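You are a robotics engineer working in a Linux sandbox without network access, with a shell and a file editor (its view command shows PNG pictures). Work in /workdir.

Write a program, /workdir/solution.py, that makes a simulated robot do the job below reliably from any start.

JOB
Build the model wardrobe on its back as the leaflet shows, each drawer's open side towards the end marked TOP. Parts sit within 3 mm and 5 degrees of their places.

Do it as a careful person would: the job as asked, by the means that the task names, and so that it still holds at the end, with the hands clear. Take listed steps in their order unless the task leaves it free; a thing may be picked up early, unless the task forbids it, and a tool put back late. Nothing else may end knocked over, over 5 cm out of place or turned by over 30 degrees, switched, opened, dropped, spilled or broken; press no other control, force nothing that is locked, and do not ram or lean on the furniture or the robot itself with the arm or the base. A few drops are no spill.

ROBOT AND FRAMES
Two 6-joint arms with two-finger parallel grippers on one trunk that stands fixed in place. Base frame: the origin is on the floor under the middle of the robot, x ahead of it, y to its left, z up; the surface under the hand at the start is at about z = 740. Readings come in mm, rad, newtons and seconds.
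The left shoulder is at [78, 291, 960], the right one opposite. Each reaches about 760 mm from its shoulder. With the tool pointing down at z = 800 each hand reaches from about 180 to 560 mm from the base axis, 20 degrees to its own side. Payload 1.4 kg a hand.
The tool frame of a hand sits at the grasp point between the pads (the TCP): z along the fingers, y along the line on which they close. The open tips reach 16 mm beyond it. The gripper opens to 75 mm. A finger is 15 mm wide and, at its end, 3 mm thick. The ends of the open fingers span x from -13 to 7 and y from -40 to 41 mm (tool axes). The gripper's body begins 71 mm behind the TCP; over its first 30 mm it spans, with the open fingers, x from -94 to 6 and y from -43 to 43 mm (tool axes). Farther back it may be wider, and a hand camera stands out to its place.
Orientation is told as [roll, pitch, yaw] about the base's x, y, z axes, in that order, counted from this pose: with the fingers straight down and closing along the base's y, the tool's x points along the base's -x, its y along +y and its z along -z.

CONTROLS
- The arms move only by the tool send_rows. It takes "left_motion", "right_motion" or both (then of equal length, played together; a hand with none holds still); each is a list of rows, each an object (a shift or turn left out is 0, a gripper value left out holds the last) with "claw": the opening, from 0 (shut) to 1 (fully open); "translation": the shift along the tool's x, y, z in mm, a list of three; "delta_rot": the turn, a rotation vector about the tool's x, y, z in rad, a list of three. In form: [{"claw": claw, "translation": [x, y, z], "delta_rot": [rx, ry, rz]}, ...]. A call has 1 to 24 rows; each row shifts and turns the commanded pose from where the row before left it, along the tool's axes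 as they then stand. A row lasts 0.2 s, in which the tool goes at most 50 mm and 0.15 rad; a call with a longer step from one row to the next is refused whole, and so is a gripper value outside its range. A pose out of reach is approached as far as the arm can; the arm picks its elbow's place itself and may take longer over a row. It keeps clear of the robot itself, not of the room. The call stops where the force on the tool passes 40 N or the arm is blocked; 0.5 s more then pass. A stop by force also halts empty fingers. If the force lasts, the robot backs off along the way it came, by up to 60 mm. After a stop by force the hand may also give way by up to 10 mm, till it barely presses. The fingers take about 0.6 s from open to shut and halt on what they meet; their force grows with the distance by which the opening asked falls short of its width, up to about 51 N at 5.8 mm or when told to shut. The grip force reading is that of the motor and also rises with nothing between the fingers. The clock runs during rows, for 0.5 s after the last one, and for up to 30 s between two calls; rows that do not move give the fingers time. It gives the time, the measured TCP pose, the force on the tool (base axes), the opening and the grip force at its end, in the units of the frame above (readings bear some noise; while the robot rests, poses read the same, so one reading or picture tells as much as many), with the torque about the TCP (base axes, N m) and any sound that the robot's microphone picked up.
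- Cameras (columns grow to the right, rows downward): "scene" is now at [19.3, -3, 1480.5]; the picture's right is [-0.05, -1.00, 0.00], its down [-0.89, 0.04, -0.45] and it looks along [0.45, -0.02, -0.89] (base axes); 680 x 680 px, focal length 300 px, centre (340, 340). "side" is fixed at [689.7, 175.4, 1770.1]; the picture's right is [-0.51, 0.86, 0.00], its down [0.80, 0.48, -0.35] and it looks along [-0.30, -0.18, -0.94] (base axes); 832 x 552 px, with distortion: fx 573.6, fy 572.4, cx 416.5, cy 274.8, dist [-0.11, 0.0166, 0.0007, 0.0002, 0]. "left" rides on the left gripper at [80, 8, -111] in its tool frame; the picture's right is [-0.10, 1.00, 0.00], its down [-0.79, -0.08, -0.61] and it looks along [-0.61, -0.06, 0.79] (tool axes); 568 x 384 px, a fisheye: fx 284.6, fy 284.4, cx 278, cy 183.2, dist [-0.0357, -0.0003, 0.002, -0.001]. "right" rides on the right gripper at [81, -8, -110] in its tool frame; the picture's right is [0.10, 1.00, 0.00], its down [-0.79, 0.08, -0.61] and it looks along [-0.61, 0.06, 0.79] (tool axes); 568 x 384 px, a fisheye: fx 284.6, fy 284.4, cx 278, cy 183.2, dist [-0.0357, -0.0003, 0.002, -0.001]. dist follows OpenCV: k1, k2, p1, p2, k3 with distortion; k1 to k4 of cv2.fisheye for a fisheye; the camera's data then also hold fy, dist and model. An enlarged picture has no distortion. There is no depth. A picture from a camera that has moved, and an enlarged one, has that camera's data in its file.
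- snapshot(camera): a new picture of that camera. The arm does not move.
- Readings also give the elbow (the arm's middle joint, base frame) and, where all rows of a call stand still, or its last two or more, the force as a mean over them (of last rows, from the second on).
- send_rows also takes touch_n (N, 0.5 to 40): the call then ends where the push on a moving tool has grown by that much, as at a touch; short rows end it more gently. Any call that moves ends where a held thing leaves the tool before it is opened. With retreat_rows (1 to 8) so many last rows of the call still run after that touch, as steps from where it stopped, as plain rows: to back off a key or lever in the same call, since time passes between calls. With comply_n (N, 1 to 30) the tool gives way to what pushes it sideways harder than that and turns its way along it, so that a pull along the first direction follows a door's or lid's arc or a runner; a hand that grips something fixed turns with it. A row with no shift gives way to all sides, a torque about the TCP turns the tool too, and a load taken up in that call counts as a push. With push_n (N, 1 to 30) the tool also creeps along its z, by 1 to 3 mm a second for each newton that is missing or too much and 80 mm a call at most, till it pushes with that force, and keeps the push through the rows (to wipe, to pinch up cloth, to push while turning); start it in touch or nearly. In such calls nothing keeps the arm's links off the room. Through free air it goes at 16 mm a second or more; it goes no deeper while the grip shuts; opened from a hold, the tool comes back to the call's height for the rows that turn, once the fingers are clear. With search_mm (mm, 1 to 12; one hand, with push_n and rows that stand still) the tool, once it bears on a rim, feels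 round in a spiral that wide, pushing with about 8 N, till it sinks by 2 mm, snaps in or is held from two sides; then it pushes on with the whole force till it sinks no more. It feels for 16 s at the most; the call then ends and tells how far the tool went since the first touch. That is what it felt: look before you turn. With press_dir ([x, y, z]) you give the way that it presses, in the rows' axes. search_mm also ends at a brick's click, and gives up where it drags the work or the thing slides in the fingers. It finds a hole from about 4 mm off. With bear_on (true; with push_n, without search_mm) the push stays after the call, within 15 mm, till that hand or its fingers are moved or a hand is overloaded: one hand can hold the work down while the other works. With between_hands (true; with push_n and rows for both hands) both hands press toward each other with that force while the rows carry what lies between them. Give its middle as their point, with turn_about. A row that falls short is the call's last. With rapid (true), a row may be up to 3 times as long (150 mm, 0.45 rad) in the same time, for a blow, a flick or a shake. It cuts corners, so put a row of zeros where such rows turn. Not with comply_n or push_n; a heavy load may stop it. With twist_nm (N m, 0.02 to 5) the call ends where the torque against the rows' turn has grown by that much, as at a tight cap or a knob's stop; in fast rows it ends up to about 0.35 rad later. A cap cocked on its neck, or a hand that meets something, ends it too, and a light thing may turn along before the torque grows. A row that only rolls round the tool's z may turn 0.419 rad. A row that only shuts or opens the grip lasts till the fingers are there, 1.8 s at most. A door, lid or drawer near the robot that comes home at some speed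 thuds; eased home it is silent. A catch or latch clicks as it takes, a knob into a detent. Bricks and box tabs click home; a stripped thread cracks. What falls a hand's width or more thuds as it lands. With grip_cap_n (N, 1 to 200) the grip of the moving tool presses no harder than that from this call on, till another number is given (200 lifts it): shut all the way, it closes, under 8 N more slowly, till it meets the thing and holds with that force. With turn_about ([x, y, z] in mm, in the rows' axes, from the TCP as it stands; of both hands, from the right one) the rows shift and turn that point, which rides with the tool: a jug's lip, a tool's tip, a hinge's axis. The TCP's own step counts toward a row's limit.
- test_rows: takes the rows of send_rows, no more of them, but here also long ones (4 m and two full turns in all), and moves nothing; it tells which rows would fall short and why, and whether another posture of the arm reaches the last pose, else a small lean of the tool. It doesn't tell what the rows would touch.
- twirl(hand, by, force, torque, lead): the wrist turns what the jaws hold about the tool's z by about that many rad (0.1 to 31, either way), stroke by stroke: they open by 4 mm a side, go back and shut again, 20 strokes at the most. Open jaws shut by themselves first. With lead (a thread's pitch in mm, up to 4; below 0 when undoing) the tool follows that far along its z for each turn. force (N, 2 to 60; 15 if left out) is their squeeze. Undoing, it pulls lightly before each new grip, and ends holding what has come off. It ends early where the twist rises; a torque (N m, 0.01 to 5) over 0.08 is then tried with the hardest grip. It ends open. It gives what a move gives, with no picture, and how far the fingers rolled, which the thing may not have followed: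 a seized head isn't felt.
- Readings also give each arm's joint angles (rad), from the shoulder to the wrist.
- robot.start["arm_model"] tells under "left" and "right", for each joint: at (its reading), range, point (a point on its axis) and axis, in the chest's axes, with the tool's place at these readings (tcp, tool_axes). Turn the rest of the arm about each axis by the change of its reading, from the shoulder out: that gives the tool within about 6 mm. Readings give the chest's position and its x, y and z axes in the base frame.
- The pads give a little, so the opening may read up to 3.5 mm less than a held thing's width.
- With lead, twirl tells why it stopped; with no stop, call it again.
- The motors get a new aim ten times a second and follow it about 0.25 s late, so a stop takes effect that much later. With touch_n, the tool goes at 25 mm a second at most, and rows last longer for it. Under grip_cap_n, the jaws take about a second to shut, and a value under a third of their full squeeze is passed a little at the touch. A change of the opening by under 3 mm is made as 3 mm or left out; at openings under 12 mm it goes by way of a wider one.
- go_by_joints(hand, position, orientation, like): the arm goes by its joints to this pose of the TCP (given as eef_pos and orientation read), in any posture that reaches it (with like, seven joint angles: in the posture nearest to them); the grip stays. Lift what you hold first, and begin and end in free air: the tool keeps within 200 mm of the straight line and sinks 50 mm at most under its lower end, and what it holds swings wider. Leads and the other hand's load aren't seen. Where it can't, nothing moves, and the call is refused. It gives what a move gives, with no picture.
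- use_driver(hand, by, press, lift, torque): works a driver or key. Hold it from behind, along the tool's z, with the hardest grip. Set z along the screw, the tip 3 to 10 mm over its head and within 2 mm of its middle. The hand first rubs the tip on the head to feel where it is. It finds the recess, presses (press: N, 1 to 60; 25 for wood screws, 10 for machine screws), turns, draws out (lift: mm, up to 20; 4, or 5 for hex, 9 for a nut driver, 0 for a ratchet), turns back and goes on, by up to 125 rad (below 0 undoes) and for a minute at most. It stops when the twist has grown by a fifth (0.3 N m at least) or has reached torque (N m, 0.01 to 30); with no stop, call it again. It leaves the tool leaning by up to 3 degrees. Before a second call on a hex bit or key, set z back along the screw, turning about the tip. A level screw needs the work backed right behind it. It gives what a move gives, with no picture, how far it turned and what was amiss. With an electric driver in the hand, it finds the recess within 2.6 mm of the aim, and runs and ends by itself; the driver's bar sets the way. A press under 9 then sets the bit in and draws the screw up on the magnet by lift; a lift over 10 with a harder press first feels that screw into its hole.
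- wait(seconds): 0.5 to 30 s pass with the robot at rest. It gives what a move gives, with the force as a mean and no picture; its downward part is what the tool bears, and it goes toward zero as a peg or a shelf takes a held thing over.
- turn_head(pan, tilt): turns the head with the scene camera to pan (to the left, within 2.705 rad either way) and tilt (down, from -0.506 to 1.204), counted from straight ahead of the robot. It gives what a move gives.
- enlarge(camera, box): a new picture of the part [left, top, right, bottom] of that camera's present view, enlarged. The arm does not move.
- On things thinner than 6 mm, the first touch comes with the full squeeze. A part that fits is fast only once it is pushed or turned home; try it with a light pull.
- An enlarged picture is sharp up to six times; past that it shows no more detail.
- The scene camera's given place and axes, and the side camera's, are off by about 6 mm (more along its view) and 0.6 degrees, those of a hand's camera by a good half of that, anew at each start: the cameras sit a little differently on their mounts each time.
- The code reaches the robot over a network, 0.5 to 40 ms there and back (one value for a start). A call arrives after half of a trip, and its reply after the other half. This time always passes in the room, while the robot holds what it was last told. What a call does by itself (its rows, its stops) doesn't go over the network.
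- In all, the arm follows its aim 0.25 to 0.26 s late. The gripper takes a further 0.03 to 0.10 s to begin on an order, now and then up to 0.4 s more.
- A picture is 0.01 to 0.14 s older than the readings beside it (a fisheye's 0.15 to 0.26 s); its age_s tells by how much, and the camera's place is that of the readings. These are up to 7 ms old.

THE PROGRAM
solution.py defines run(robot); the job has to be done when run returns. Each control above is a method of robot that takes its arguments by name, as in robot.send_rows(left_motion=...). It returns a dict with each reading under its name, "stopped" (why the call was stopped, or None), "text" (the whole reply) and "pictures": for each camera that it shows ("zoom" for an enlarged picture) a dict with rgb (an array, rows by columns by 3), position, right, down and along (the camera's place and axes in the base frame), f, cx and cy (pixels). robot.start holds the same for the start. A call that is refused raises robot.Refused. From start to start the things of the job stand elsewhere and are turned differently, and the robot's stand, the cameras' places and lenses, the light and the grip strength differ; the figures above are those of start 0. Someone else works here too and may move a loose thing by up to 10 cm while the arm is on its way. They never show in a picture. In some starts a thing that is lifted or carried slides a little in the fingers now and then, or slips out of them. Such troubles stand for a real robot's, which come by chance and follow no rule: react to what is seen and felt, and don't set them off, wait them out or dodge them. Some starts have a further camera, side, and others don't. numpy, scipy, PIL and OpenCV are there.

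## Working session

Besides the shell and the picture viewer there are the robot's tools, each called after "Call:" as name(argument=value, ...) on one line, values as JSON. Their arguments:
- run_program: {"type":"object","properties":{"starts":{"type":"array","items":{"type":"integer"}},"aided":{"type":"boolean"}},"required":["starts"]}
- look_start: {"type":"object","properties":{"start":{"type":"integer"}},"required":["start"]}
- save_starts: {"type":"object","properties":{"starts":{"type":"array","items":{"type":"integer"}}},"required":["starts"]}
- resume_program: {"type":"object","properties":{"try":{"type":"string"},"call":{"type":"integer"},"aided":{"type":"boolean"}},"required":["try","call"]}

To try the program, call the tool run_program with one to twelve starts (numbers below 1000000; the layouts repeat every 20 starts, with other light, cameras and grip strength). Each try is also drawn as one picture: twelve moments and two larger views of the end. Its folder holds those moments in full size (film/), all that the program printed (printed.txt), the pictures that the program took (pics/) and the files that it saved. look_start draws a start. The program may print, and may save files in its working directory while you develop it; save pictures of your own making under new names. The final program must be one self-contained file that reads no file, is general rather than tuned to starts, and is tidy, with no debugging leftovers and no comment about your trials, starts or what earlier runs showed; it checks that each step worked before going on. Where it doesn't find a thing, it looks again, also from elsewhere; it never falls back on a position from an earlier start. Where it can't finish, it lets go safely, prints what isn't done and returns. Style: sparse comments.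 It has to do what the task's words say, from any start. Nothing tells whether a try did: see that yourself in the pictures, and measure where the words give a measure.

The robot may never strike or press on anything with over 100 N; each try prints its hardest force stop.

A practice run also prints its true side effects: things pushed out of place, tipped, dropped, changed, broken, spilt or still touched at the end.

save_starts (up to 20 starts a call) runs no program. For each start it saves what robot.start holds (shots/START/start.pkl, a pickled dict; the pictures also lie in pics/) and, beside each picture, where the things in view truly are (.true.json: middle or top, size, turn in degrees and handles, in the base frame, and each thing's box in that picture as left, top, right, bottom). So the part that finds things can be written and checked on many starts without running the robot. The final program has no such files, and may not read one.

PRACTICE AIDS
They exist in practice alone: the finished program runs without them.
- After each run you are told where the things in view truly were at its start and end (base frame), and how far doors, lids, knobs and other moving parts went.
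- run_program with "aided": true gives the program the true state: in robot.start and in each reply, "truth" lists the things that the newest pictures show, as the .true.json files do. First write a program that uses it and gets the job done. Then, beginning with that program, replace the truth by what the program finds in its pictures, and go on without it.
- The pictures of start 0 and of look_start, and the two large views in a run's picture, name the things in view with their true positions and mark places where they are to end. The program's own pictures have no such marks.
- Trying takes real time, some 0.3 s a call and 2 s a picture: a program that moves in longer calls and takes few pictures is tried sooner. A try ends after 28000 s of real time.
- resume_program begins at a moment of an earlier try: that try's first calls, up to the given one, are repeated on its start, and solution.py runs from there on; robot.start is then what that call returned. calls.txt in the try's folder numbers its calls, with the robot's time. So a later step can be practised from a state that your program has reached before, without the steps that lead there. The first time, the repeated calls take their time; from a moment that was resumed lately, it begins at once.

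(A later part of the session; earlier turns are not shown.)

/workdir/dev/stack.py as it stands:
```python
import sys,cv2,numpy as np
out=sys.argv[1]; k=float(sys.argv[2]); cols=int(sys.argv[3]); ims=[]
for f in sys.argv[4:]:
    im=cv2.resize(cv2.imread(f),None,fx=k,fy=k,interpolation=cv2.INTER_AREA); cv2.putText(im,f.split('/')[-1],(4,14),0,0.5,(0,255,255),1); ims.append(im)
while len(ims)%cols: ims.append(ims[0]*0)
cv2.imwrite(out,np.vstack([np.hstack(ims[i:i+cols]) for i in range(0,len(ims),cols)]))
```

```bash
cd /workdir; cat src/c_model.py src/e_arm.py
```

```text
# ---------------------------------------------------------------- the kit

TABLE = 740.0
BED, DECK, RIM, SHELF_HEIGHT = 8.0, 14.5, 75.9, 52.6
THICK, THIN, PLAY, SLOT = 8.85, 5.7, 1.05, 3.0
SIDE_Y, END_X, DIVIDER_Y = 107.63, 114.68, -22.0
LONG_X, SHORT_X, RAIL_X, RAIL_Z = (-70.1, 75.1), (-69.05, -25.05, 19.05, 65.1), 43.1, 44.0


def slotted(length, slots):
    holes = [box(x - (w + PLAY) / 2, x + (w + PLAY) / 2, s * (THICK / 2 - SLOT), s * THICK, z - BED, RIM)
             for x, w, s, z in slots]
    return Shape([box(-length / 2, length / 2, -THICK / 2, THICK / 2, 0, RIM - BED)], holes)


def shelf(length):
    return Shape([box(-length / 2, length / 2, -THIN / 2, THIN / 2, 0, SHELF_HEIGHT)])


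def hanging_slots(side):
    return [(x, THIN, side, DECK) for x in LONG_X] + [(RAIL_X, 8.0, side, RAIL_Z)]


def drawer_slots(side):
    return [(x, THIN, side, DECK) for x in SHORT_X]


def end_slots(side):
    return [(x, THICK, side, 0) for x in (-END_X, END_X)]


def rack(gaps):
    solids = [box(-108, 108, -77, 77, 0, 7.5)] + [box(s * 51.4, s * 94.9, -77, 77, 7.5, 21.1) for s in (-1, 1)]
    return Shape(solids, [box(-200, 200, y - w / 2 - 0.6, y + w / 2 + 0.6, 7.5, 99) for y, w in gaps])


GROOVE = 5.05
SHAPES = {
    "back": Shape([box(-132, 132, -119, 119, 0, DECK)],
                  [box(-125.8, 125.8, y - GROOVE, y + GROOVE, BED, 99) for y in (-SIDE_Y, SIDE_Y)]
                  + [box(x - GROOVE, x + GROOVE, -SIDE_Y, SIDE_Y, BED, 99) for x in (-END_X, END_X)]
                  + [box(-END_X, END_X, DIVIDER_Y - GROOVE, DIVIDER_Y + GROOVE, BED, 99)]),
    "hanging side": slotted(250, end_slots(-1) + hanging_slots(-1)),
    "drawer side": slotted(250, end_slots(1) + drawer_slots(1)),
    "floor": slotted(211.5, [(DIVIDER_Y, THICK, -1, 0)]),
    "roof": slotted(211.5, [(DIVIDER_Y, THICK, 1, 0)]),
    "divider": slotted(225.4, hanging_slots(1) + drawer_slots(-1)),
    "rail": Rod(125.6, 4.0),
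    "long shelf": shelf(125.6),
    "short shelf": shelf(81.5),
    "drawer": Shape([box(-37.55, 37.55, -18.25, 18.25, 0, 58.2), box(-15.9, 15.9, -3.75, 3.75, 58.2, 72.2)],
                    [box(-33.8, 33.8, -15.0, 99, 3, 52.6)]),
    "door": Shape([box(-109.55, 109.55, -29.55, 29.55, 0, 5.3), box(-26.1, 26.1, -18.5, -10.8, 5.3, 21.7)]),
    "left rack": rack([(-60, THICK), (-20, THICK), (20, THICK), (60, THIN)]),
    "right rack": rack([(60, THICK), (20, THICK), (-20, THIN), (-60, THIN)]),
    "stand": Shape([box(-45, 45, -12, 12, 0, 5.4)] + [box(s * 33.2, s * 43, -12, 12, 5.4, 23.7) for s in (-1, 1)],
                   [box(-99, 99, -5, 5, 18, 99)]),
}

RACKED = {
    "left rack": [("hanging side", 0, -60, 8), ("floor", 0, -20, 8), ("roof", 0, 20, 8),
                  ("long shelf", -76, 60, 8), ("long shelf", 76, 60, 8)],
    "right rack": [("divider", 0, 60, 8), ("drawer side", 0, 20, 8)]
                  + [("short shelf", x, y, 8) for x in (-73, 73) for y in (-20, -60)],
    "stand": [("rail", 0, 0, 18)],
}
HANDLES = {"drawer": 14.0, "door": 16.4}
REVERSIBLE = ("rail", "long shelf", "short shelf")
BETWEEN = REVERSIBLE + ("drawer",)
SIDES = ("hanging side", "drawer side")
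WALLS = SIDES + ("roof", "floor", "divider")


def block(name):
    """The middle and the half sizes of a part, less its handle."""
    low, high = SHAPES[name].hull - [[0], [HANDLES.get(name, 0)]] * UP
    return (low + high) / 2, (high - low) / 2


# The leaflet's steps. Places are in the back panel's frame, whose x points to the end marked TOP.
HANGING_Y, DRAWER_Y = (SIDE_Y + DIVIDER_Y) / 2, (DIVIDER_Y - SIDE_Y) / 2
ACROSS = 90 * DEG
STEPS = ([("hanging side", flat(0, SIDE_Y, BED)), ("drawer side", flat(0, -SIDE_Y, BED)),
          ("roof", flat(END_X, 0, BED, ACROSS)), ("floor", flat(-END_X, 0, BED, ACROSS)),
          ("divider", flat(0, DIVIDER_Y, BED)), ("rail", flat(RAIL_X, HANGING_Y, RAIL_Z, ACROSS))]
         + [("long shelf", flat(x, HANGING_Y, DECK, ACROSS)) for x in LONG_X[::-1]]
         + [("short shelf", flat(x, DRAWER_Y, DECK, ACROSS)) for x in SHORT_X[::-1]]
         + [("drawer", flat(x, DRAWER_Y, DECK, -ACROSS)) for x in (-3.0, -47.05, -91.1)]
         + [("door", flat(0, HANGING_Y + s * 30.2, DECK + SHELF_HEIGHT + 0.4, (1 - s) * ACROSS)) for s in (-1, 1)])


# ---------------------------------------------------------------- the robot's own shape

OPEN = 75.0
PLINTH = Shape([box(-100, 151, -470, 470, 700, 895)], drawn=False)
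# Slices of a finger: from z, to z, farthest x, thickness.
FINGER = [(16, 6, -13, 5), (6, -4, -21, 7.5), (-4, -14, -30, 11), (-14, -19, -35, 13), (-19, -24, -41, 15),
          (-24, -36, -56, 19), (-36, -48, -80, 23), (-48, -64, -95, 25)]
WRIST = [box(-95, 7, -42, 42, -85, -58), box(-73, -15, -29, 29, -190, -85),
         box(-15, 64, -8, 8, -124, -110), box(66, 100, -17, 17, -130, -98)]
LINKS = [(pose(), [box(-35, 299, -36, 36, -35, 35)]),
         (pose(r=(0, 0.24, 0)), [box(-30, 45, -37, 37, -30, 84), box(45, 200, -24, 24, 34, 84), box(200, 272, -30, 30, 30, 88)]),
         (pose(), [box(-30, 30, -30, 30, -100, 0), box(30, 65, -30, 30, -104, -44)])]
FINGERTIPS = Lines([np.array(edge) * [1, s, 1] for s in (-1, 1) for edge in (
    [(7, 40, 16), (5.1, 46, -8.5)], [(5.1, 46, -8.5), (5, 53, -25)],
    [(7, 37.5, 16), (-4.5, 37.5, 15.9)], [(-4.5, 37.5, 15.9), (-33.2, 37.5, -20)])])


def fingers(gap):
    return [box(x, 7, s * gap / 2, s * (gap / 2 + t), z0, z1) for z0, z1, x, t in FINGER for s in (-1, 1)]


@functools.cache
def hand_shape(gap):
    return Shape([b + [[-1.5], [1.5]] for b in fingers(gap) + WRIST], drawn=False)


@functools.cache
def hand_skin(gap):
    """Points on the hand, and the room that each of them needs."""
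    fine, coarse = skin(fingers(gap)[:10], 6), skin(fingers(gap)[10:] + [b + [[-6], [6]] for b in WRIST], 16)
    return np.r_[fine, coarse], np.r_[np.full(len(fine), 1.0), np.full(len(coarse), 8.0)]


class Trouble(Exception):
    """A step did not go as meant."""


class OutOfReach(Trouble):
    """An arm fell short of a pose."""


class Drift:
    """Gaussian process for how the true tool pose departs from the motors' reading."""

    NOISE = np.diag(sigma(0.8, 0.17) ** 2)

    def __init__(self, linkage):
        self.linkage, self.marks, self.errors = linkage, [], []

    def describe(self, T):
        q = self.linkage.angles(T)
        J = self.linkage.jacobian(q)
        weight = T[:3, :3] @ [-35, 0, -110]
        levers = J[2] + np.cross(J[3:].T, weight)[:, 2]
        sag = -J * levers * [0, 1 / 400, 1 / 300, 1 / 100, 1 / 100, 1 / 100] * DEG
        world = np.eye(6)
        world[:3, 3:] = np.cross(np.eye(3), T[:3, 3] - [0, 0, 1480]).T
        tool = np.kron(np.eye(2), T[:3, :3])
        return q, J * 0.4 * DEG, np.c_[J * 1.3 * DEG, 1.5 * sag, world * sigma(6, 0.5), tool * sigma(1.5, 0.4)]

    @staticmethod
    def kernel(marks, others):
        q, J, F = map(np.array, zip(*marks))
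        p, K, G = map(np.array, zip(*others))
        near = np.exp(-0.5 * (((q[:, None] - p) / [0.6, 0.6, 0.6, 0.6, 0.6, 1.2]) ** 2).sum(2))
        return np.vstack(F) @ np.vstack(G).T + np.vstack(J) @ np.vstack(K).T * np.kron(near, np.ones((6, 6)))

    def learn(self, read, true):
        mark = self.describe(read)
        keep = [k for k, old in enumerate(self.marks) if np.abs(old[0] - mark[0]).max() > 0.12][-60:]
        self.marks = [self.marks[k] for k in keep] + [mark]
        self.errors = [self.errors[k] for k in keep] + [offset(read, true)]
        self.inverse = np.linalg.inv(self.kernel(self.marks, self.marks) + np.kron(np.eye(len(self.marks)), self.NOISE))

    def predict(self, read):
        """The expected error and its standard deviations."""
        mark = [self.describe(read)]
        mean, cov = np.zeros(6), self.kernel(mark, mark) + self.NOISE
        if self.marks:
            link = self.kernel(mark, self.marks)
            gain = link @ self.inverse
            mean, cov = gain @ np.concatenate(self.errors), cov - gain @ link.T
        return mean, np.sqrt(np.diag(cov))


# How far each joint jumps when it breaks away from friction.
JUMP = np.array([1.0, 3, 5, 6, 3, 3]) * 1e-3


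class Lag:
    """Kalman filter for how far each joint trails its command: a friction band and a sag."""

    NOISE = (np.array([1.2, 3.5, 5, 5, 2.5, 2.5]) * 1e-3) ** 2
    SPREAD = (np.array([(0.7, 1), (3, 4), (3.5, 6), (2, 5), (1.5, 3.5), (1.5, 1.5)]) * 1e-3) ** 2
    USUAL = np.array([(2.8, 0), (12.7, -1.5), (6, -2.5), (4, 0), (5.4, 0), (4.5, 0)]) * 1e-3

    def __init__(self):
        self.mean, self.cov = self.USUAL.copy(), self.SPREAD[:, None] * np.eye(2)

    def fade(self, step):
        keep = 0.995 * np.exp(-np.linalg.norm(step[1:5]))
        self.mean = self.USUAL + keep * (self.mean - self.USUAL)
        self.cov = keep ** 2 * self.cov + (1 - keep ** 2) * self.SPREAD[:, None] * np.eye(2)

    def learn(self, step, lag):
        for j in np.flatnonzero(np.abs(step) > 0.8 * JUMP + 0.8e-3):
            h = np.array([np.sign(step[j]), 1.0])
            gain = self.cov[j] @ h / (h @ self.cov[j] @ h + self.NOISE[j])
            self.mean[j] += gain * np.clip(lag[j] - h @ self.mean[j], -0.015, 0.015)
            self.cov[j] -= np.outer(gain, h @ self.cov[j])
        self.mean = np.clip(self.mean, [0, -0.015], [0.02, 0.015])

    def lead(self, way):
        return self.mean[:, 0] * way + self.mean[:, 1]


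def fewest_joints(slopes, miss):
    """The step that best takes out a miss, given that each joint that moves adds its own jump."""
    noise, best = (slopes ** 2).sum(0) * JUMP ** 2 / 2, None
    for use in np.array(list(itertools.product((0, 1), repeat=6)))[1:]:
        A = slopes * use
        step = np.linalg.solve(A.T @ A + np.eye(6) / 0.015 ** 2, A.T @ miss) * use
        cost = ((A @ step - miss) ** 2).sum() + noise @ use + step @ step / 0.015 ** 2
        if best is None or cost < best[0]:
            best = cost, step
    return np.clip(best[1], -0.03, 0.03)


class Arm:
    """One arm, moved by the poses that its tool is truly to take."""

    def __init__(self, robot, side):
        self.robot, self.side = robot, side
        self.linkage = linkage = Linkage(robot.start, side)
        self.drift, self.lag = Drift(linkage), Lag()
        self.command = tool_pose(robot.start, side)
        self.hand = Frame(self.command)
        self.eye = Frame(inv(self.command) @ camera_pose(robot.start["pictures"][side]), self.hand)
        self.links = [Frame(np.eye(4), shape=Shape(boxes, drawn=False)) for _, boxes in LINKS]
        self.sighting = self.command, np.zeros(6)
        self.held, self.held_width, self.shut = None, 0.0, False
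        self.calibrated = self.warm = self.parked = self.adrift = False
        self.note(robot.start)

    def note(self, reply):
        self.read, self.gap = tool_pose(reply, self.side), reply[self.side + "_finger_gap"]
        self.force = np.array(reply[self.side + "_ft_force"])
        self.hand.local, self.hand.shape = self.truth(self.read), hand_shape(round(self.gap))
        for link, (bend, _), T in zip(self.links, LINKS, self.linkage.frames(self.linkage.angles(self.hand.local))[1:]):
            link.local = T @ bend

    def truth(self, read):
        where, rest = self.sighting
        away = np.linalg.norm(offset(where, read) / sigma(80, 30))
        return moved(read, self.drift.predict(read)[0] + rest * np.exp(-away ** 2))

    def motor(self, true):
        read = true
        for _ in range(3):
            read = moved(read, offset(self.truth(read), true))
        return read

    def sighted(self, learn):
        """Take the hand's present pose as seen by its camera."""
        if learn:
            self.drift.learn(self.read, self.hand.local)
        self.sighting = self.read, offset(self.read, self.hand.local) - self.drift.predict(self.read)[0]

    def send(self, poses, gap=None, rest=2):
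        rows, commands = [], [self.command]
        for T in poses:
            count = int(np.linalg.norm(offset(commands[-1], T).reshape(2, 3) / [[45], [0.13]], axis=1).max()) + 1
            for left in range(count, 0, -1):
                step = twist(inv(commands[-1]) @ blend(commands[-1], T, 1 / left))
                shift, turn = step[:3].round(1), step[3:].round(3)
                commands.append(commands[-1] @ pose(shift, turn))
                rows.append({"translation": shift.tolist(), "delta_rot": turn.tolist()})
        rows += [{"translation": [0, 0, 0]} for _ in range(rest)]
        if gap is not None:
            rows[0]["claw"], self.shut = gap / OPEN, gap == 0
        for k in range(0, len(rows), 24):
            try:
                reply = self.robot.send_rows(**{self.side + "_motion": rows[k:k + 24]})
            except self.robot.Refused as refusal:
                raise Trouble(f"the {self.side} arm's move was refused: {refusal}") from refusal
            self.note(reply)
            short = "out of reach" in reply["text"]
            self.command = self.read if reply["stopped"] or short else commands[:k + 25][-1]
            self.adrift |= short
            if reply["stopped"]:
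                raise Trouble(f"the {self.side} arm {reply['stopped']}")
            if short:
                self.anchor(reply)
                raise OutOfReach(f"the {self.side} arm fell short")
        if self.adrift:
            self.anchor(reply)

    def anchor(self, reply):
        """A row that falls short leaves the commanded pose unknown: command the present one."""
        position, orientation, joints = (list(reply[self.side + key]) for key in ("_eef_pos", "_orientation", "_joint angles"))
        with contextlib.suppress(self.robot.Refused):
            after = self.robot.go_by_joints(hand=self.side, position=position, orientation=orientation, like=joints)
            self.command, self.adrift = self.read, False
            self.note(after)
        dev.log("ANCHOR", self.adrift, offset(self.command, self.read), [l for l in reply["text"].splitlines() if "reach" in l])  # dev

    def grasps(self):
        return self.gap > max(self.held_width - 4.5, 1.0)

    def grip(self, gap):
        self.send([], gap, rest=5)

    def led(self, T, lead):
        return moved(T, self.linkage.jacobian(self.linkage.angles(T)) @ lead)

    def drive(self, poses, free, rest=2):
        """Send poses and tell how far the joints went; in free air that shows how they trail."""
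        before = self.linkage.angles(self.read)
        self.send(poses, rest=rest)
        if self.held and not self.grasps():
            raise Trouble(f"the {self.held.name} slipped from the fingers")
        after = self.linkage.angles(self.read)
        self.lag.fade(after - before)
        if free:
            self.lag.learn(after - before, self.linkage.angles(self.command) - after)
        return after - before

    def aim(self, true):
        """The reading for a true pose, and the lead with which friction leaves the joints there."""
        target = self.motor(true)
        if self.linkage.room(target) < -0.2:
            raise OutOfReach(f"the {self.side} arm can't reach that far")
        way = (self.linkage.angles(target) - self.linkage.angles(self.read)) / 1.2e-3
        return target, self.lag.lead(np.clip(way, -1, 1))

    def line(self, true, pace=12.0, free=True, ahead=0):
        """Go straight to a pose, at about pace millimetres a row; ahead shifts the start, to keep up a push."""
        target, lead = self.aim(true)
        self.drive([self.led(T, lead) for T in straight(shifted(self.read, ahead), target, pace)], free)
        dev.moved(self, target)  # dev

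    def slide(self, true, pace):
        """Go to a pose without easing the push on what the tool touches."""
        self.drive(straight(self.command, self.led(*self.aim(true)), pace), False)

    def trim(self, true, weigh, free=True, rounds=7):
        """Nudge a few joints at a time until the reading's errors, as weigh scales them, are under 1."""
        target, stuck = self.motor(true), np.zeros(6)
        for _ in range(rounds):
            miss = weigh @ offset(self.read, target)
            if np.abs(miss).max() < 1:
                break
            now, command = self.linkage.angles(self.read), self.linkage.angles(self.command)
            J = self.linkage.jacobian(now)
            step = fewest_joints(weigh @ J, miss)
            way = np.sign(step)
            lead = step + self.lag.lead(way)
            lead = np.where(way * stuck > 0, way * np.maximum(way * lead, way * (command - now) + 0.8 * JUMP), lead)
            change = np.clip(now + lead - command, -0.05, 0.05) * (free | (way != 0))
            went = self.drive([moved(self.command, J @ change)], free, rest=1)
            stuck = way * (went * way < 0.8 * JUMP + 0.8e-3)
        dev.moved(self, target)  # dev

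    def follow(self, path):
        first, last = offset(path[0], self.read), offset(path[-1], self.motor(path[-1]))
        poses = [moved(T, first + s * (last - first)) for T, s in zip(path, np.linspace(0, 1, len(path)))]
        self.drive(poses[1:], False, rest=3)

    def relax(self):
        self.send([self.led(self.read, self.lag.lead(0))])

    def view(self, wide=False):
        reply = self.robot.enlarge(camera=self.side, box=[70, 0, 490, 330] if wide else [110, 0, 450, 280])
        return View(reply["pictures"]["zoom"], self.eye)


def ease(count):
    s = np.arange(1, count + 1) / count
    return (s + s * s * (3 - 2 * s)) / 2


def straight(A, B, pace=22.0):
    return [blend(A, B, s) for s in ease(int(np.linalg.norm(offset(A, B) * np.repeat([1, 150], 3)) / pace) + 1)]


def within_reach(arm, T, room=0.08):
    """The pose, drawn toward the shoulder if it is too far out."""
    inward = (arm.linkage.base - T[:3, 3]) * [1, 1, 0]
    nearer = (shifted(T, inward * s) for s in np.linspace(0, 0.4, 41))
    return next((S for S in nearer if arm.linkage.room(S) > room), T)
```

```bash
cd /workdir; cat src/g_plan.py; cat dev/devtools.py dev/lib.py
```

```text
# ---------------------------------------------------------------- grips and routes

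CRUISE = TABLE + 106
WIDE, NARROW = 19, 11
Grip = collections.namedtuple("Grip", "arm tool width cost")


def opening(width, slack):
    return round(min(width + slack, OPEN))


def slack_for(part):
    return NARROW if part.freedom is FALLEN else WIDE


def leaned(tip, width, cost, leans):
    """Holds that have the fingertips at the frame tip, close along its y and come from its z."""
    found = []
    for turn, lean in itertools.product((0, np.pi), leans):
        tool = pose(r=(0, 0, turn)) @ pose(r=(0, lean * DEG, 0)) @ DOWN
        ends = apply(tool, [(-4.5, 0, 16), (7, 0, 16), (-1, 0, 9)])
        tool[:3, 3] = -np.r_[ends[2, :2], ends[:2, 2].min()]
        found.append((tip @ tool, width, cost + (lean / 14) ** 2))
    return found


@functools.cache
def holds(name):
    """Tool poses in a part's frame by which it can be put in, each with the width gripped and a cost."""
    length, width, height = np.diff(SHAPES[name].hull, axis=0)[0]
    if name == "drawer":
        ways = [(flat(0, 0, height - 11.5, turn * ACROSS), 31.8 if turn else 7.5, 3.0 * turn) for turn in (0, 1)]
    elif name == "door":
        ways = [(flat(0, -14.65, height - 13), 7.5, 0.0)]
    else:
        tip = -3 if name == "rail" else height - (28 if name in WALLS else 20)
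        ways = [(flat(u, 0, tip), width, abs(u) / 18) for u in (0, -10, 10, -25, 25, -45, 45) if abs(u) < length / 4]
    return [hold for way in ways for hold in leaned(*way, range(-60, 61, 10))]


@functools.cache
def spare_holds(name):
    """Holds from every side, for a part that has fallen."""
    (middle, half), axes, found = block(name), np.eye(3), []
    for run, shut, way in itertools.permutations(range(3)):
        if half[shut] < 35 and (name, shut) != ("drawer", 1):
            depths = (18, 10) if half[way] > 9 else (2 * half[way] - 0.8, 2 * half[way] - 2)
            places = np.unique(np.linspace(-1, 1, 9) * max(half[run] - 10, 0))
            for sign, u, k in itertools.product((-1, 1), places, (0, 1)):
                tip = pose(middle + u * axes[run] + sign * (half[way] - depths[k]) * axes[way])
                tip[:3, :3] = np.c_[np.cross(axes[shut], sign * axes[way]), axes[shut], sign * axes[way]]
                found += leaned(tip, 2 * half[shut], 1.5 * k + abs(u) / 25, range(-40, 41, 20))
    return found


def stance(part, tool):
    """How the part lies on level ground with the tool on top."""
    under = np.argmax(np.abs(tool[:3, 2]) * [1, 1, 1.9])
    down = np.eye(3)[under] * np.sign(tool[under, 2])
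    T = pose(r=np.cross(UP, down) * ACROSS + [np.pi * (down[2] > 0), 0, 0])
    return shifted(T, -UP * apply(T, part.shape.hull)[:, 2].min())


def lifted(tool, lowest):
    """The tool raised until what lies lowest below it is at cruising height."""
    return shifted(tool, UP * max(CRUISE - lowest, 0))


def strain(arm, *tools, least=0.1):
    """A cost for coming near the joints' limits."""
    room = min(arm.linkage.room(T) for T in tools)
    return np.inf if room < least else 12 * max(0.35 - room, 0)


def strain_at(grip, where, tilted=None, least=0.1):
    tool = where @ grip.tool
    return strain(grip.arm, tool, lifted(tool if tilted is None else tilted @ grip.tool, where[2, 3]), least=least)


def sweep(arm, A, B, early=0.0):
    """Poses from A to B that swing the wrist round the shoulder and turn the tool about the vertical."""
    link = arm.linkage
    a, b = link.angles(A), link.angles(B)
    D = B[:3, :3] @ A[:3, :3].T
    guess = b[0] + b[5] - a[0] - a[5]
    turn = guess + wrap(np.arctan2(D[1, 0] - D[0, 1], D[0, 0] + D[1, 1]) - guess)
    ends = [apply(T, link.wrist) - link.base for T in (A, B)]
    polar = np.array([(np.hypot(x, y), np.arctan2(y, x), z) for x, y, z in ends])
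    count = int(max(np.linalg.norm(ends[1] - ends[0]) / 28, abs(turn) / 0.09, np.linalg.norm(rotvec(D)) / 0.09)) + 2
    path = []
    for s in ease(count):
        t = s + early * s * (1 - s)
        T = flat(0, 0, 0, turn * t) @ blend(A, flat(0, 0, 0, -turn) @ B, t)
        radius, swing, z = polar[0] + s * (polar[1] - polar[0])
        T[:3, 3] = link.base + [radius * np.cos(swing), radius * np.sin(swing), z] - T[:3, :3] @ link.wrist
        path.append(T)
    return path


class Planner:
    def __init__(self, bench):
        self.bench = bench

    def room_for(self, grip, part, where, slack):
        """How clear the open hand is of everything when it holds the part at where."""
        points, margins = hand_skin(opening(grip.width, slack))
        points = apply(where @ grip.tool, points)
        ghost = Frame(where, shape=part.shape)
        free = clearance(points, margins, self.bench.obstacles(part), 6)
        return min(free, 4 + clearance(points, margins - 3, [ghost]), (points[:, 2] - margins).min() - TABLE + 4)

    def grips(self, part, places, slack, among=None):
        """The grips that work at one of the places, cheapest first, each with its best place."""
        among = among or [Grip(arm, *hold) for arm in self.bench.arms for hold in holds(part.name)]
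        rated = [(grip.cost + strain_at(grip, *where), k, j) for k, grip in enumerate(among) for j, where in enumerate(places)]
        found = []
        for cost, k, j in sorted(r for r in rated if r[0] < np.inf):
            grip = among[k]
            if sum(g.arm is grip.arm and g.tool[:3, 1] @ grip.tool[:3, 1] > 0.9 for g, _ in found) < 8:
                room = self.room_for(grip, part, places[j][0], slack)
                if room > 1:
                    found.append((grip._replace(cost=cost + (6 - room) / 2), places[j][0]))
        return sorted(found, key=lambda f: f[0].cost)

    def goals(self, part, place):
        """The poses in which the part may end, each with the pose in which it is tilted to go in."""
        back, dip = self.bench.back.world, np.sign(place[1, 3] - DIVIDER_Y) * (part.name in BETWEEN) * 15 / part.length
        ways = [place] + [place @ flat(0, 0, 0, np.pi)] * (part.name in REVERSIBLE)
        return [(back @ way, back @ moved(way, np.array([0, 0, 0, dip, 0, 0]))) for way in ways]

    def goal_for(self, part, place, grip):
        """The pose in which the part can best end in the grip that it is in, if there is one."""
        rated = [(strain_at(grip, *goal, least=0.04), self.room_for(grip, part, goal[0], NARROW), goal[0])
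                 for goal in self.goals(part, place)]
        fitting = [(cost - room / 2, goal) for cost, room, goal in rated if cost < np.inf and room > -2]
        return min(fitting, key=lambda f: f[0], default=(0, None))[1]

    def direct(self, part, place):
        """The cheapest grip that takes the part from where it is to its place."""
        goals, best = self.goals(part, place), None
        every = [Grip(arm, *hold) for arm in self.bench.arms for hold in holds(part.name)]
        rated = [(g.cost + strain_at(g, part.world) + strain_at(g, *goal), k, j)
                 for k, g in enumerate(every) for j, goal in enumerate(goals)]
        for cost, k, j in sorted(rated):
            if cost >= (best.cost if best else np.inf):
                break
            grip = every[k]
            room = min(self.room_for(grip, part, part.world, slack_for(part)),
                       self.room_for(grip, part, goals[j][0], NARROW))
            if room > 1 and (best is None or cost + (6 - room) / 2 < best.cost):
                best = grip._replace(cost=cost + (6 - room) / 2)
        return best

    def rests(self, part, lying):
        """Sets of spots where the part might stand while the grip on it is changed: the back panel, then the table."""
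        back, yaws = self.bench.back.world, np.arange(0, 360, 15) * DEG
        if part.name in WALLS and lying[2, 2] > 0.5:
            spots = [flat(x, y, DECK, a) for x in (-40, 0, 40) for y in (-40, 10, 50) for a in yaws]
            feet = [apply(T, [(s * part.length / 2, 0, 0) for s in (-0.6, 0.6)]) for T in spots]
            yield [back @ T for T, ends in zip(spots, feet)
                   if np.abs(ends[:, :2]).max() < 98 and np.abs(ends[:, 1] - DIVIDER_Y).min() > 12]
        spots = [flat(x, y, TABLE, a) @ lying for x in (255, 295, 380, 460) for y in range(-470, 471, 45) for a in yaws[::2]]
        yield [T for T in spots if np.abs(apply(T, part.shape.hull)[:, 0] - 380).max() < 175]

    def via_rest(self, part, place, firsts):
        """The cheapest of the first grips with a spot from which a second grip reaches the place."""
        seconds = firsts if place is None else [g for g, _ in self.grips(part, self.goals(part, place), NARROW)]
        firsts, seconds, shell, best = few(firsts), few(seconds), skin([part.shape.hull], 12), None
        if not firsts or not seconds:
            return None
        for spots in self.rests(part, np.eye(4) if place is not None else stance(part, firsts[0].tool)):
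            options = []
            for spot in spots:
                pair = [min((g.cost + strain_at(g, spot), k) for k, g in enumerate(gs)) for gs in (firsts, seconds)]
                options.append((pair[0][0] + pair[1][0], firsts[pair[0][1]], seconds[pair[1][1]], spot))
            for cost, first, second, spot in sorted(options, key=lambda o: o[0]):
                if cost >= (best[0] if best else np.inf):
                    break
                others = self.bench.obstacles(part, *[self.bench.back] * int(apply(spot, shell)[:, 2].min() > TABLE + 5))
                space = clearance(apply(spot, shell), np.zeros(len(shell)), others, 30)
                if space > 10 and min(self.room_for(g, part, spot, WIDE) for g in (first, second)) > 3:
                    cost += (30 - space) / 10
                    best = min(best or (np.inf,), (cost, first, spot), key=lambda o: o[0])
            if best:
                return best

    def resting_spot(self, part, place, grip):
        plan = place is not None and upright(grip) and self.via_rest(part, place, [grip]) or self.via_rest(part, None, [grip])
        if not plan:
            raise Trouble(f"there is no room to set the {part.name} down")
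        return plan[2]

    def meetings(self, part, first, second):
        """Poses in mid-air in which the two hands, each on its own side, hold the part from above."""
        level = Rotation.align_vectors([-UP], [first.tool[:3, 2] + second.tool[:3, 2] + 1e-3])[0].as_rotvec()
        shell = np.concatenate([skin([part.shape.hull], 99)] + [apply(g.tool, skin(WRIST, 99)) for g in (first, second)])
        wrists = [apply(g.tool, g.arm.linkage.wrist) * (1 if g.arm.side == "left" else -1) for g in (first, second)]
        for tilt, yaw in itertools.product((0, -20, -40, 20), range(0, 360, 15)):
            T = pose(r=(0, tilt * DEG, 0)) @ flat(0, 0, 0, yaw * DEG) @ pose(r=level)
            T[:3, 3] = -apply(T, (first.tool + second.tool)[:3, 3] / 2) * [1, 1, 0] + UP * (CRUISE + 15 - apply(T, shell)[:, 2].min())
            if T[1, :3] @ sum(wrists) > 110:
                yield from (shifted(T, (x, y, 0)) for x in (300, 370) for y in (0, -90, 90))

    def hand_over(self, part, place, grip):
        """The cheapest way to pass the part to the other hand, as the cost, that hand's grip and the part's pose."""
        other, goals = next(a for a in self.bench.arms if a is not grip.arm), self.goals(part, place)
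        offers = [Grip(other, *hold) for hold in holds(part.name)]
        offers = [g._replace(cost=g.cost + min(6, *[strain_at(g, *goal) for goal in goals])) for g in offers]
        giver = [Frame(grip.tool, shape=hand_shape(opening(grip.width, slack))) for slack in (0, NARROW)]
        best = None
        for offer in sorted(offers, key=lambda g: g.cost):
            if best and offer.cost >= best[0]:
                break
            points, margins = hand_skin(opening(offer.width, WIDE))
            points = apply(offer.tool, points)
            if clearance(points, margins, giver) > 4 and clearance(points, margins, [Frame(np.eye(4), shape=part.shape)]) > -3:
                for where in self.meetings(part, grip, offer):
                    tools = where @ offer.tool, shifted(where @ offer.tool, 65 * where[:3, 2])
                    cost = offer.cost + strain(other, *tools) + strain(grip.arm, where @ grip.tool, where @ grip.tool @ pose((0, 0, -60)))
                    if cost < (best[0] if best else np.inf):
                        best = cost, offer, where
        return best

    def rescue(self, part, place):
        """A grip on a fallen part with which it can be stood up or passed to the other hand."""
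        spare = [Grip(arm, *hold) for arm in self.bench.arms for hold in spare_holds(part.name) + holds(part.name)]
        spare = [g for g in spare if (part.world @ g.tool)[2, 2] < -0.45]
        best = None
        for grip, _ in spare and self.grips(part, [[part.world]], NARROW, spare):
            if best and grip.cost + 3 >= best.cost:
                break
            plan = upright(grip) and self.via_rest(part, None, [grip._replace(cost=0)]) or self.hand_over(part, place, grip)
            if plan and (not best or grip.cost + plan[0] < best.cost):
                best = grip._replace(cost=grip.cost + plan[0])
        return best

    def first_grip(self, part, place):
        direct = self.direct(part, place)
        if direct and direct.cost < 9:
            return direct
        staged = self.via_rest(part, place, [g for g, _ in self.grips(part, [[part.world]], slack_for(part))])
        if staged and (not direct or staged[0] + 5 < direct.cost):
            return staged[1]._replace(cost=staged[0] + 5)
        return direct or self.rescue(part, place)

    def route(self, arm, goal):
        """A path up, across and down that keeps the hand and its load clear."""
        start, part = arm.hand.local, arm.held
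        points, margins = hand_skin(round(arm.gap))
        if part:
            shell = apply(part.local, skin([part.shape.hull], 15))
            points, margins = np.r_[points, shell], np.r_[margins, np.full(len(shell), 9.0)]
        others, best = self.bench.obstacles(part) + self.bench.limbs(arm), None
        ends = [lifted(T, apply(T, points)[:, 2].min()) for T in (start, goal)]
        for rise, early in itertools.product(((0, 0), (70, 0), (0, 70), (70, 70)), (0, -1, 1)):
            A, B = (shifted(T, UP * h) for T, h in zip(ends, rise))
            across = sweep(arm, A, B, early)
            reach = min(arm.linkage.room(T) for T in [A] + across) - min(arm.linkage.room(start), 0)
            free = min(clearance(apply(T, points), margins, others, 3) for T in across[:-1])
            worth = min(free, 100 * reach + 5)
            if best is None or worth > best[0]:
                best = worth, free, [start] + straight(start, A) + across + straight(B, goal)
            if worth >= 3:
                break
        if best[1] < -6:
            raise Trouble("there is no clear way for the hand")
        return best[2]


def upright(grip):
    """Whether the part can be stood up in this grip."""
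    return grip.tool[2, 2] < -0.45 and abs(grip.tool[2, 1]) < 0.3


def few(grips):
    """The three cheapest grips of each hand and way round."""
    kept = []
    for grip in grips:
        if sum(g.arm is grip.arm and g.tool[:3, 1] @ grip.tool[:3, 1] > 0.9 for g in kept) < 3:
            kept.append(grip)
    return kept


import os, pickle, time
np.set_printoptions(suppress=True, precision=2, linewidth=220, legacy="1.25")
class Dev:
    def __init__(s): s.f=None; s.n=0; s.t0=time.time(); s.calls=0; s.save=True; s.zooms=0; s.miss=np.zeros(6); s.opts={}
    def log(s,*a):
        if s.f is None: s.f=open('log.txt','a',buffering=1)
        print('%4d %4.0f %3.0f'%(s.calls,time.time()-s.t0,time.process_time()),*[round(float(x),2) if isinstance(x,(float,np.floating)) else np.round(x,2) if isinstance(x,tuple) else x for x in a],file=s.f)
    def draw(s,view,fit):
        im=view.picture['rgb'][:,:,::-1].copy()
        for p in fit.probes:
            if p.view is view:
                shift=p.linearise([])[0]; miss,worth=p.match(shift,1.0)
                for uv,m,w in zip(p.uv+shift[:,None]*p.normal,miss,worth):
                    cv2.circle(im,tuple(np.round(uv*16).astype(int)),14,(0,255,0) if abs(m)<1 and w>0.1 else (0,0,255),-1,cv2.LINE_AA,4)
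        return cv2.resize(im,(im.shape[1]*680//im.shape[0],680))
    def before(s,bench,arm,points,suspects,learn):
        s.held=arm.held.local if arm.held else None
        if s.save: s.dump((bench,arm,points,suspects,learn,s.zooms),'st%04d.pkl'%(s.calls+2),True)
    def moved(s,arm,target):
        s.miss=offset(target,arm.read)*[1,1,1,57.3,57.3,57.3]
    def observed(s,bench,arm,fit,top,own,guess):
        d=offset(guess,arm.hand.local)*[1,1,1,57.3,57.3,57.3]
        s.log('   obs top %.2f/%d own %.2f/%d'%(*fit.support(view=top),*fit.support(view=own)),'held %.2f/%d'%fit.support(arm.held) if arm.held else '','dh',d.round(1),(twist(inv(s.held)@arm.held.local)*[1,1,1,57.3,57.3,57.3]).round(1) if arm.held else '','motor',s.miss.round(1))
        if s.save: cv2.imwrite('o%04d.jpg'%s.calls,np.hstack([s.draw(top,fit),s.draw(own,fit)]),[cv2.IMWRITE_JPEG_QUALITY,80])
    def shown(s,fit,view,k=''):
        if s.save: cv2.imwrite('i%04d%s.jpg'%(s.calls,k),s.draw(view,fit),[cv2.IMWRITE_JPEG_QUALITY,80])
    def dump(s,what,path,light=False):
        class P(pickle.Pickler):
            def persistent_id(_,o):
                if isinstance(o,Counted): return 'robot'
                if light and isinstance(o,View): return 'robot'
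                if isinstance(o,Freedom):
                    for k,v in globals().items():
                        if o is v and k.isupper(): return k
                if isinstance(o,Shape):
                    for k,v in SHAPES.items():
                        if v is o: return 'S'+k
                if isinstance(o,type) and globals().get(o.__name__) is o and o.__module__==Dev.__module__: return o.__name__
        with open(path,'wb') as f: P(f).dump(what)
    def checkpoint(s,job,tag):
        s.dump(job,'ck%04d.pkl'%s.calls); s.log('CHECKPOINT',tag)
    def load(s,path,robot):
        class U(pickle.Unpickler):
            def persistent_load(_,k): return robot if k=='robot' else globals()[k] if k in globals() else SHAPES[k[1:]]
        job=U(open(path,'rb')).load()
        return job
dev=Dev()
class Counted:
    def __init__(s,robot): s._r=robot; s.start=robot.start; s.Refused=robot.Refused
    def __getattr__(s,k):
        f=getattr(s._r,k)
        def call(**kw):
            dev.calls+=1; dev.zooms+=k=='enlarge'; r=f(**kw); s.last=r
            if r.get('stopped'): dev.log('STOPPED',r['stopped'])
            snd=[l for l in r.get('text','').split('\n') if 'sound' in l.lower() or 'hear' in l.lower()]
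            if snd: dev.log('SOUND',snd)
            return r
        return call
_run=run
def run(robot):
    import traceback,json
    import resource,signal
    def late(*a): print('WATCHDOG'); dev.log('WATCHDOG',''.join(traceback.format_stack()[-6:])); os._exit(0)
    signal.signal(signal.SIGALRM,late); signal.alarm(json.load(open('/workdir/dev/cfg.json')).get('limit',3000))
    resource.setrlimit(resource.RLIMIT_DATA,(int(1.0e9),)*2)
    robot=Counted(robot); cfg=json.load(open('/workdir/dev/cfg.json')); dev.opts=cfg
    try:
        if cfg.get('resume') and robot.start['time']>1:
            dev.calls=int(cfg['resume'][-8:-4]); job=dev.load(cfg['resume'],robot); job.build(); job.finish()
        else: _run(robot)
    except BaseException as e:
        dev.log(traceback.format_exc()); print('CRASH',repr(e)[:300])
    dev.log('END rss',resource.getrusage(0).ru_maxrss//1000)
import json,glob,sys,pickle,time
import numpy as np,cv2
np.set_printoptions(suppress=True,precision=2,linewidth=200)
for _f in sorted(glob.glob('/workdir/src/*.py')): exec(compile(open(_f).read(),_f,'exec'))
def loadpic(f):
    c=json.load(open(f.replace('.png','.json'))); c['rgb']=cv2.imread(f)[:,:,::-1].copy()
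    for k in('position','right','down','along'): c[k]=np.array(c[k])
    return c
def overlay(view,wanted,bodies,scale=1):
    im=cv2.resize(np.clip(view.rgb,0,255).astype(np.uint8)[:,:,::-1],None,fx=scale,fy=scale,interpolation=cv2.INTER_CUBIC).copy()
    p=Probes(view,wanted,bodies,4)
    if len(p.local):
        miss,worth=p.match(np.zeros(len(p.local)),1.0)
        for uv,m,w in zip(p.uv,miss,worth):
            c=(0,255,0) if abs(m)<1 and w>0.1 else (0,0,255)
            cv2.circle(im,tuple(np.round(((uv+0.5)*scale-0.5)*16).astype(int)),16,c,-1,cv2.LINE_AA,4)
    return im
def montage(ims,cols,path,size=None):
    size=size or max(max(i.shape[:2]) for i in ims); rows=-(-len(ims)//cols)
    W=np.zeros((rows*size,cols*size,3),np.uint8)
    for i,im in enumerate(ims):
        k=size/max(im.shape[:2]); im=cv2.resize(im,None,fx=k,fy=k,interpolation=cv2.INTER_AREA)
        W[(i//cols)*size:(i//cols)*size+im.shape[0],(i%cols)*size:(i%cols)*size+im.shape[1]]=im
    cv2.imwrite(path,W)
def plot(series,path,cols=2,w=700,h=220):
    """series: list of (title,[y or (x,y) arrays])"""
    rows=-(-len(series)//cols); W=np.full((rows*h,cols*w,3),255,np.uint8); C=[(200,0,0),(0,150,0),(0,0,220),(0,140,200),(150,0,150),(100,100,100)]
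    for i,(title,ys) in enumerate(series):
        ys=[(np.array(y[0],float),np.array(y[1],float)) if isinstance(y,tuple) else (np.arange(len(y)),np.array(y,float)) for y in ys]
        x0,x1=min(np.nanmin(x) for x,y in ys),max(np.nanmax(x) for x,y in ys); y0,y1=min(np.nanmin(y) for x,y in ys),max(np.nanmax(y) for x,y in ys)
        ox,oy=(i%cols)*w,(i//cols)*h
        cv2.rectangle(W,(ox+50,oy+18),(ox+w-8,oy+h-16),(180,180,180))
        for k,(x,y) in enumerate(ys):
            ok=np.isfinite(y); P=np.c_[ox+50+(x[ok]-x0)/(x1-x0+1e-9)*(w-58),oy+h-16-(y[ok]-y0)/(y1-y0+1e-9)*(h-34)].astype(np.int32)
            cv2.polylines(W,[P],False,C[k%6],1,cv2.LINE_AA)
            for p in P: cv2.circle(W,tuple(p),2,C[k%6],-1)
        for t,p in((title,(ox+55,oy+13)),(f'{y1:.3g}',(ox+2,oy+26)),(f'{y0:.3g}',(ox+2,oy+h-16)),(f'{x0:.3g}',(ox+50,oy+h-3)),(f'{x1:.3g}',(ox+w-45,oy+h-3))): cv2.putText(W,t,p,0,0.42,(0,0,0),1,cv2.LINE_AA)
    cv2.imwrite(path,W)
class _Dev:
    def __getattr__(s,k): return lambda *a,**kw: None
dev=_Dev()
def loadst(path,robot=None):
    class U(pickle.Unpickler):
        def persistent_load(_,k): return robot if k=='robot' else globals()[k] if k in globals() else SHAPES[k[1:]]
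    return U(open(path,'rb')).load()
def scatter(panels,path,cols=3,w=460,h=300,grid=5):
    rows=-(-len(panels)//cols); W=np.full((rows*h,cols*w,3),255,np.uint8); C=[(200,0,0),(0,150,0),(0,0,220),(0,140,200),(150,0,150),(100,100,100),(200,200,0),(0,0,0)]
    for i,(t,x,y,c,xl,yl) in enumerate(panels):
        ox,oy=(i%cols)*w,(i//cols)*h; X=lambda v:int(ox+10+(v-xl[0])/(xl[1]-xl[0])*(w-20)); Y=lambda v:int(oy+h-10-(v-yl[0])/(yl[1]-yl[0])*(h-20))
        for g in np.arange(-40,40)*grid:
            if yl[0]<=g<=yl[1]: cv2.line(W,(X(xl[0]),Y(g)),(X(xl[1]),Y(g)),(220,220,220) if g else (0,0,0))
        if xl[0]<0<xl[1]: cv2.line(W,(X(0),Y(yl[0])),(X(0),Y(yl[1])),(0,0,0))
        for a,b,k in zip(np.clip(x,*xl),np.clip(y,*yl),c): cv2.circle(W,(X(a),Y(b)),2,C[int(k)%8],-1)
        cv2.putText(W,f'{t} x{xl} y{yl}',(ox+12,oy+20),0,0.45,(0,0,0))
    cv2.imwrite(path,W)
class Replay:
    """A robot that hands out the saved pictures of a run from call n on."""
    def __init__(s,run,n): s.run,s.n=run,n
    def enlarge(s,**kw):
        f=sorted(glob.glob(s.run+'/pics/*_zoom.png'),key=lambda f:int(f.split('/')[-1].split('_')[0]))[s.n]; s.n+=1
        return {'pictures':{'zoom':loadpic(f)}}
def replay(run,n,off=0):
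    """Redo the observation that ended with call n; gives bench, arm, views, fit."""
    robot=Replay(run,0); bench,arm,points,suspects,learn,robot.n=loadst('%s/st%04d.pkl'%(run,n),robot)
    def overhead(points):
        pic=robot.enlarge()['pictures']['zoom']; bench.head.local=camera_pose(pic); return View(pic,bench.eye)
    bench.overhead=overhead
    fit=bench.observe(arm,points,suspects,learn)
    return bench,arm,[p.view for p in fit.probes],fit
def zoom(run,call):
    fs=sorted(glob.glob(run+'/pics/*_zoom.png'),key=lambda f:int(f.split('/')[-1].split('_')[0]))
    calls=[int(l.split()[0]) for l in open(run+'/calls.txt') if 'enlarge' in l]
    calls=calls[-len(fs):]
    return fs[int(np.argmin(np.abs(np.array(calls)-call)))]
```

```bash
cd /workdir; awk '{print}' runs/022_start6/log.txt | grep -nE "^ *10(4[2-9]|[5-9][0-9])" | cut -c1-190 | head -70
```

```text
692:1042 1846 163 CHECKPOINT [14  0]
693:1042 1847 164 PLAN drawer right 22.11 [ 0.    7.54 76.35] [-0.   -0.77 -0.64] [ 1. -0.  0.]
694:1046 1857 165       improve drawer 417.0 415.0 [-0.01  0.04  0.   -0.   -0.    0.11]
695:1046 1857 165    obs top 0.83/267 own 0.99/206  dh [-0.3 -0.  -0.7 -0.3  0.4 -0.1]  motor [ 2.   0.3  1.2  0.2 -0.2 -0.1]
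696:1046 1857 165 pick drawer 19.85 [  0.98 309.  ] [ -0.21   3.55 -52.72   0.75  -0.11   0.54]
697:1054 1866 165    obs top 0.81/217 own 0.94/197  dh [-0.5  0.5 -0.7 -0.   0.1 -0. ]  motor [ 0.2 -0.  -1.9  0.1  0.5 -0.1]
698:1054 1866 165 pick drawer 0 [  0.95 244.  ] [  0.29  -0.54 -17.27  -0.08  -0.58   0.1 ]
699:1059 1872 165    obs top 0.79/201 own 0.96/176  dh [ 0.2  1.3  0.4 -0.1  0.1  0. ]  motor [ 0.  -0.2 -0.5  0.1  0.1 -0.1]
700:1059 1872 165 pick drawer 0 [  0.95 211.  ] [-0.45 -0.94  0.12  0.01 -0.18  0.03]
701:1061 1875 165 gripped 30.8
702:1065 1881 166       improve drawer 308.0 310.0 [ 0.03  0.   -0.02  0.02  0.06  0.02]
703:1065 1881 166    obs top 0.83/180 own 0.96/171 held 0.97/241 dh [-1.6  0.1  0.4 -0.   0.1  0.1] [ 0.1 -0.1  0.   0.4 -0.1 -0.2] motor [-0.2  1.  -8.8  0.2  0.8 -0. ]
704:1065 1881 166 lifted [  0.97 241.  ] [ 1.48  0.02 -0.96  0.08  0.38  0.15]
705:1068 1891 167       improve rail 1447.0 1449.0 [-0.09 -0.58 -0.01 -0.06 -0.89  0.13]
706:1068 1891 167       improve drawer 1447.0 1441.0 [0.01 0.01 0.   0.04 0.02 0.05]
707:1068 1891 167    obs top 0.94/803 own 0.91/763 held 0.96/201 dh [-0.1  0.5 -0.7  0.1 -0.6  0.1] [ 0.  -0.1  0.  -0.1 -0.  -0.1] motor [-0.2  1.  -8.8  0.2  0.8 -0. ]
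708:1071 1899 168       improve back 1578.0 1563.0 [ 0.01 -0.03  0.    0.    0.   -0.01]
709:1071 1899 169       improve drawer 1578.0 1561.0 [ 0.    0.    0.02  0.01  0.03 -0.01]
710:1071 1899 169    obs top 0.92/900 own 0.90/851 held 0.96/218 dh [-1.1  1.5  0.5 -0.   0.1  0.2] [-0.1  0.1 -0.   0.1  0.1  0.2] motor [-0.2  1.  -8.8  0.2  0.8 -0. ]
711:1074 1907 169       improve rail 1312.0 1325.0 [ 0.5  -0.4  -1.77  1.35  2.61  0.11]
712:1074 1907 170       improve drawer 1325.0 1331.0 [-0.   -0.02  0.    0.08  0.01  0.05]
713:1074 1907 170    obs top 0.90/764 own 0.92/705 held 0.94/186 dh [-0.5  0.5  0.1 -0.2 -0.  -0. ] [-0.   0.1  0.1 -0.2 -0.  -0.2] motor [-0.2  1.  -8.8  0.2  0.8 -0. ]
714:1074 1907 170 TROUBLE the drawer's open side doesn't show
715:1074 1907 170 CHECKPOINT [14  1]
716:1080 1920 171       improve hanging side 1526.0 1509.0 [0.02 0.26 0.02 0.15 0.   0.03]
717:1080 1921 171       improve drawer side 1526.0 1527.0 [-0.   -0.03  0.01 -0.02  0.   -0.  ]
718:1080 1921 171 built 0.99/170 1.00/113 0.99/97 0.99/85 1.00/95 0.90/109 0.99/147 1.00/53 1.00/20 1.00/58 1.00/23 0.83/48 1.00/79 1.00/69
719:1081 1922 171 CHECKPOINT [14  0]
720:1084 1932 172       improve rail 1588.0 1596.0 [ 0.62 -0.4  -1.79 -1.21  0.85 -0.04]
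721:1084 1933 172       improve drawer 1588.0 1582.0 [-0.    0.    0.    0.03  0.    0.04]
722:1084 1933 172    obs top 0.95/873 own 0.86/911 held 0.95/200 dh [-0.  -0.4 -0.5 -0.  -0.   0.1] [ 0.1 -0.  -0.1  0.2 -0.1  0.1] motor [-0.2  1.  -8.8  0.2  0.8 -0. ]
723:1087 1941 173       improve back 1539.0 1542.0 [ 0.   -0.01  0.    0.    0.   -0.  ]
724:1087 1941 173       improve drawer 1539.0 1540.0 [ 0.02  0.01 -0.01 -0.01  0.04  0.  ]
725:1087 1941 173    obs top 0.93/876 own 0.89/830 held 0.97/221 dh [-0.3  0.6  0.2 -0.   0.  -0. ] [-0.   0.2 -0.   0.1  0.1  0.1] motor [-0.2  1.  -8.8  0.2  0.8 -0. ]
726:1090 1952 174       improve drawer 1359.0 1328.0 [ 0.04  0.02 -0.    0.02  0.07  0.07]
727:1090 1952 174    obs top 0.91/775 own 0.93/707 held 0.97/191 dh [ 0.2  0.1 -0.  -0.1  0.1 -0.1] [-0.   0.   0.  -0.2 -0.  -0.3] motor [-0.2  1.  -8.8  0.2  0.8 -0. ]
728:1090 1952 174 TROUBLE the drawer's open side doesn't show
729:1090 1952 174 CHECKPOINT [14  1]
730:1096 1966 175       improve hanging side 1539.0 1535.0 [ 0.    0.11 -0.07  0.07  0.02  0.02]
731:1096 1966 175       improve drawer side 1539.0 1538.0 [-0.   -0.02  0.01 -0.02  0.   -0.  ]
732:1096 1966 175 built 0.99/171 1.00/113 1.00/96 1.00/86 1.00/95 0.90/108 0.98/148 1.00/53 1.00/20 1.00/58 1.00/21 0.83/48 1.00/79 1.00/69
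733:1097 1968 175 CHECKPOINT [14  0]
```

```bash
cd /workdir; python3 dev/stack.py /tmp/a.png 0.6 1 runs/022_start6/o1068.jpg runs/022_start6/o1071.jpg runs/022_start6/o1074.jpg; grep -n "PLAN\|facing" runs/022_start6/log.txt | cut -c1-150 | tail -22
```

```text
11:  10   55  23 facing 1 0.47
30:  49  115  31 PLAN hanging side left 1.6 [-2.55  0.   56.87] [ 0.17  0.   -0.98] [0. 1. 0.]
59:  93  174  36 PLAN drawer side right 1.83 [-2.55  0.   56.87] [ 0.17  0.   -0.98] [0. 1. 0.]
95: 154  267  43 PLAN roof left 9.63 [-2.55  0.   56.87] [ 0.17  0.   -0.98] [0. 1. 0.]
117: 182  313  48 PLAN roof right 2.95 [-14.02   0.    57.33] [ 0.34  0.   -0.94] [0. 1. 0.]
205: 353  554  64 PLAN floor left 7.0 [-2.55  0.   56.87] [ 0.17  0.   -0.98] [0. 1. 0.]
227: 382  592  68 PLAN floor right 0.0 [-1.   0.  55.9] [ 0.  0. -1.] [0. 1. 0.]
265: 442  677  74 PLAN divider right 0.51 [-2.55  0.   56.87] [ 0.17  0.   -0.98] [0. 1. 0.]
304: 497  781  82 PLAN rail left 0.51 [-2.55  0.   13.97] [ 0.17  0.   -0.98] [0. 1. 0.]
342: 549  892  89 PLAN long shelf left 3.22 [-4.02  0.   50.03] [ 0.34  0.   -0.94] [0. 1. 0.]
384: 603  988  97 PLAN long shelf left 1.07 [-12.55   0.    49.57] [ 0.17  0.   -0.98] [0. 1. 0.]
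420: 652 1062 104 PLAN short shelf right 1.65 [-2.55  0.   49.57] [ 0.17  0.   -0.98] [0. 1. 0.]
456: 700 1165 111 PLAN short shelf right 0.51 [-2.55  0.   49.57] [ 0.17  0.   -0.98] [0. 1. 0.]
490: 749 1272 117 PLAN short shelf right 0.61 [-2.55  0.   49.57] [ 0.17  0.   -0.98] [0. 1. 0.]
525: 799 1374 124 PLAN short shelf right 0.71 [-2.55  0.   49.57] [ 0.17  0.   -0.98] [0. 1. 0.]
563: 857 1483 134 PLAN drawer right 2.76 [ 1.  -0.  76.7] [ 0.  0. -1.] [-0. -1.  0.]
580: 877 1522 137 facing -1 0.31
588: 889 1543 139 PLAN drawer right 1.37 [ 2.55 -0.   77.67] [-0.17  0.   -0.98] [-0. -1.  0.]
624: 941 1642 149 PLAN drawer right 13.8 [-6.55  0.   77.46] [ 0.64  0.   -0.77] [0. 1. 0.]
638: 963 1676 152 facing 1 0.3
652: 984 1719 155 PLAN drawer right 0.6 [ 2.55 -0.   77.67] [-0.17  0.   -0.98] [-0. -1.  0.]
693:1042 1847 164 PLAN drawer right 22.11 [ 0.    7.54 76.35] [-0.   -0.77 -0.64] [ 1. -0.  0.]
```

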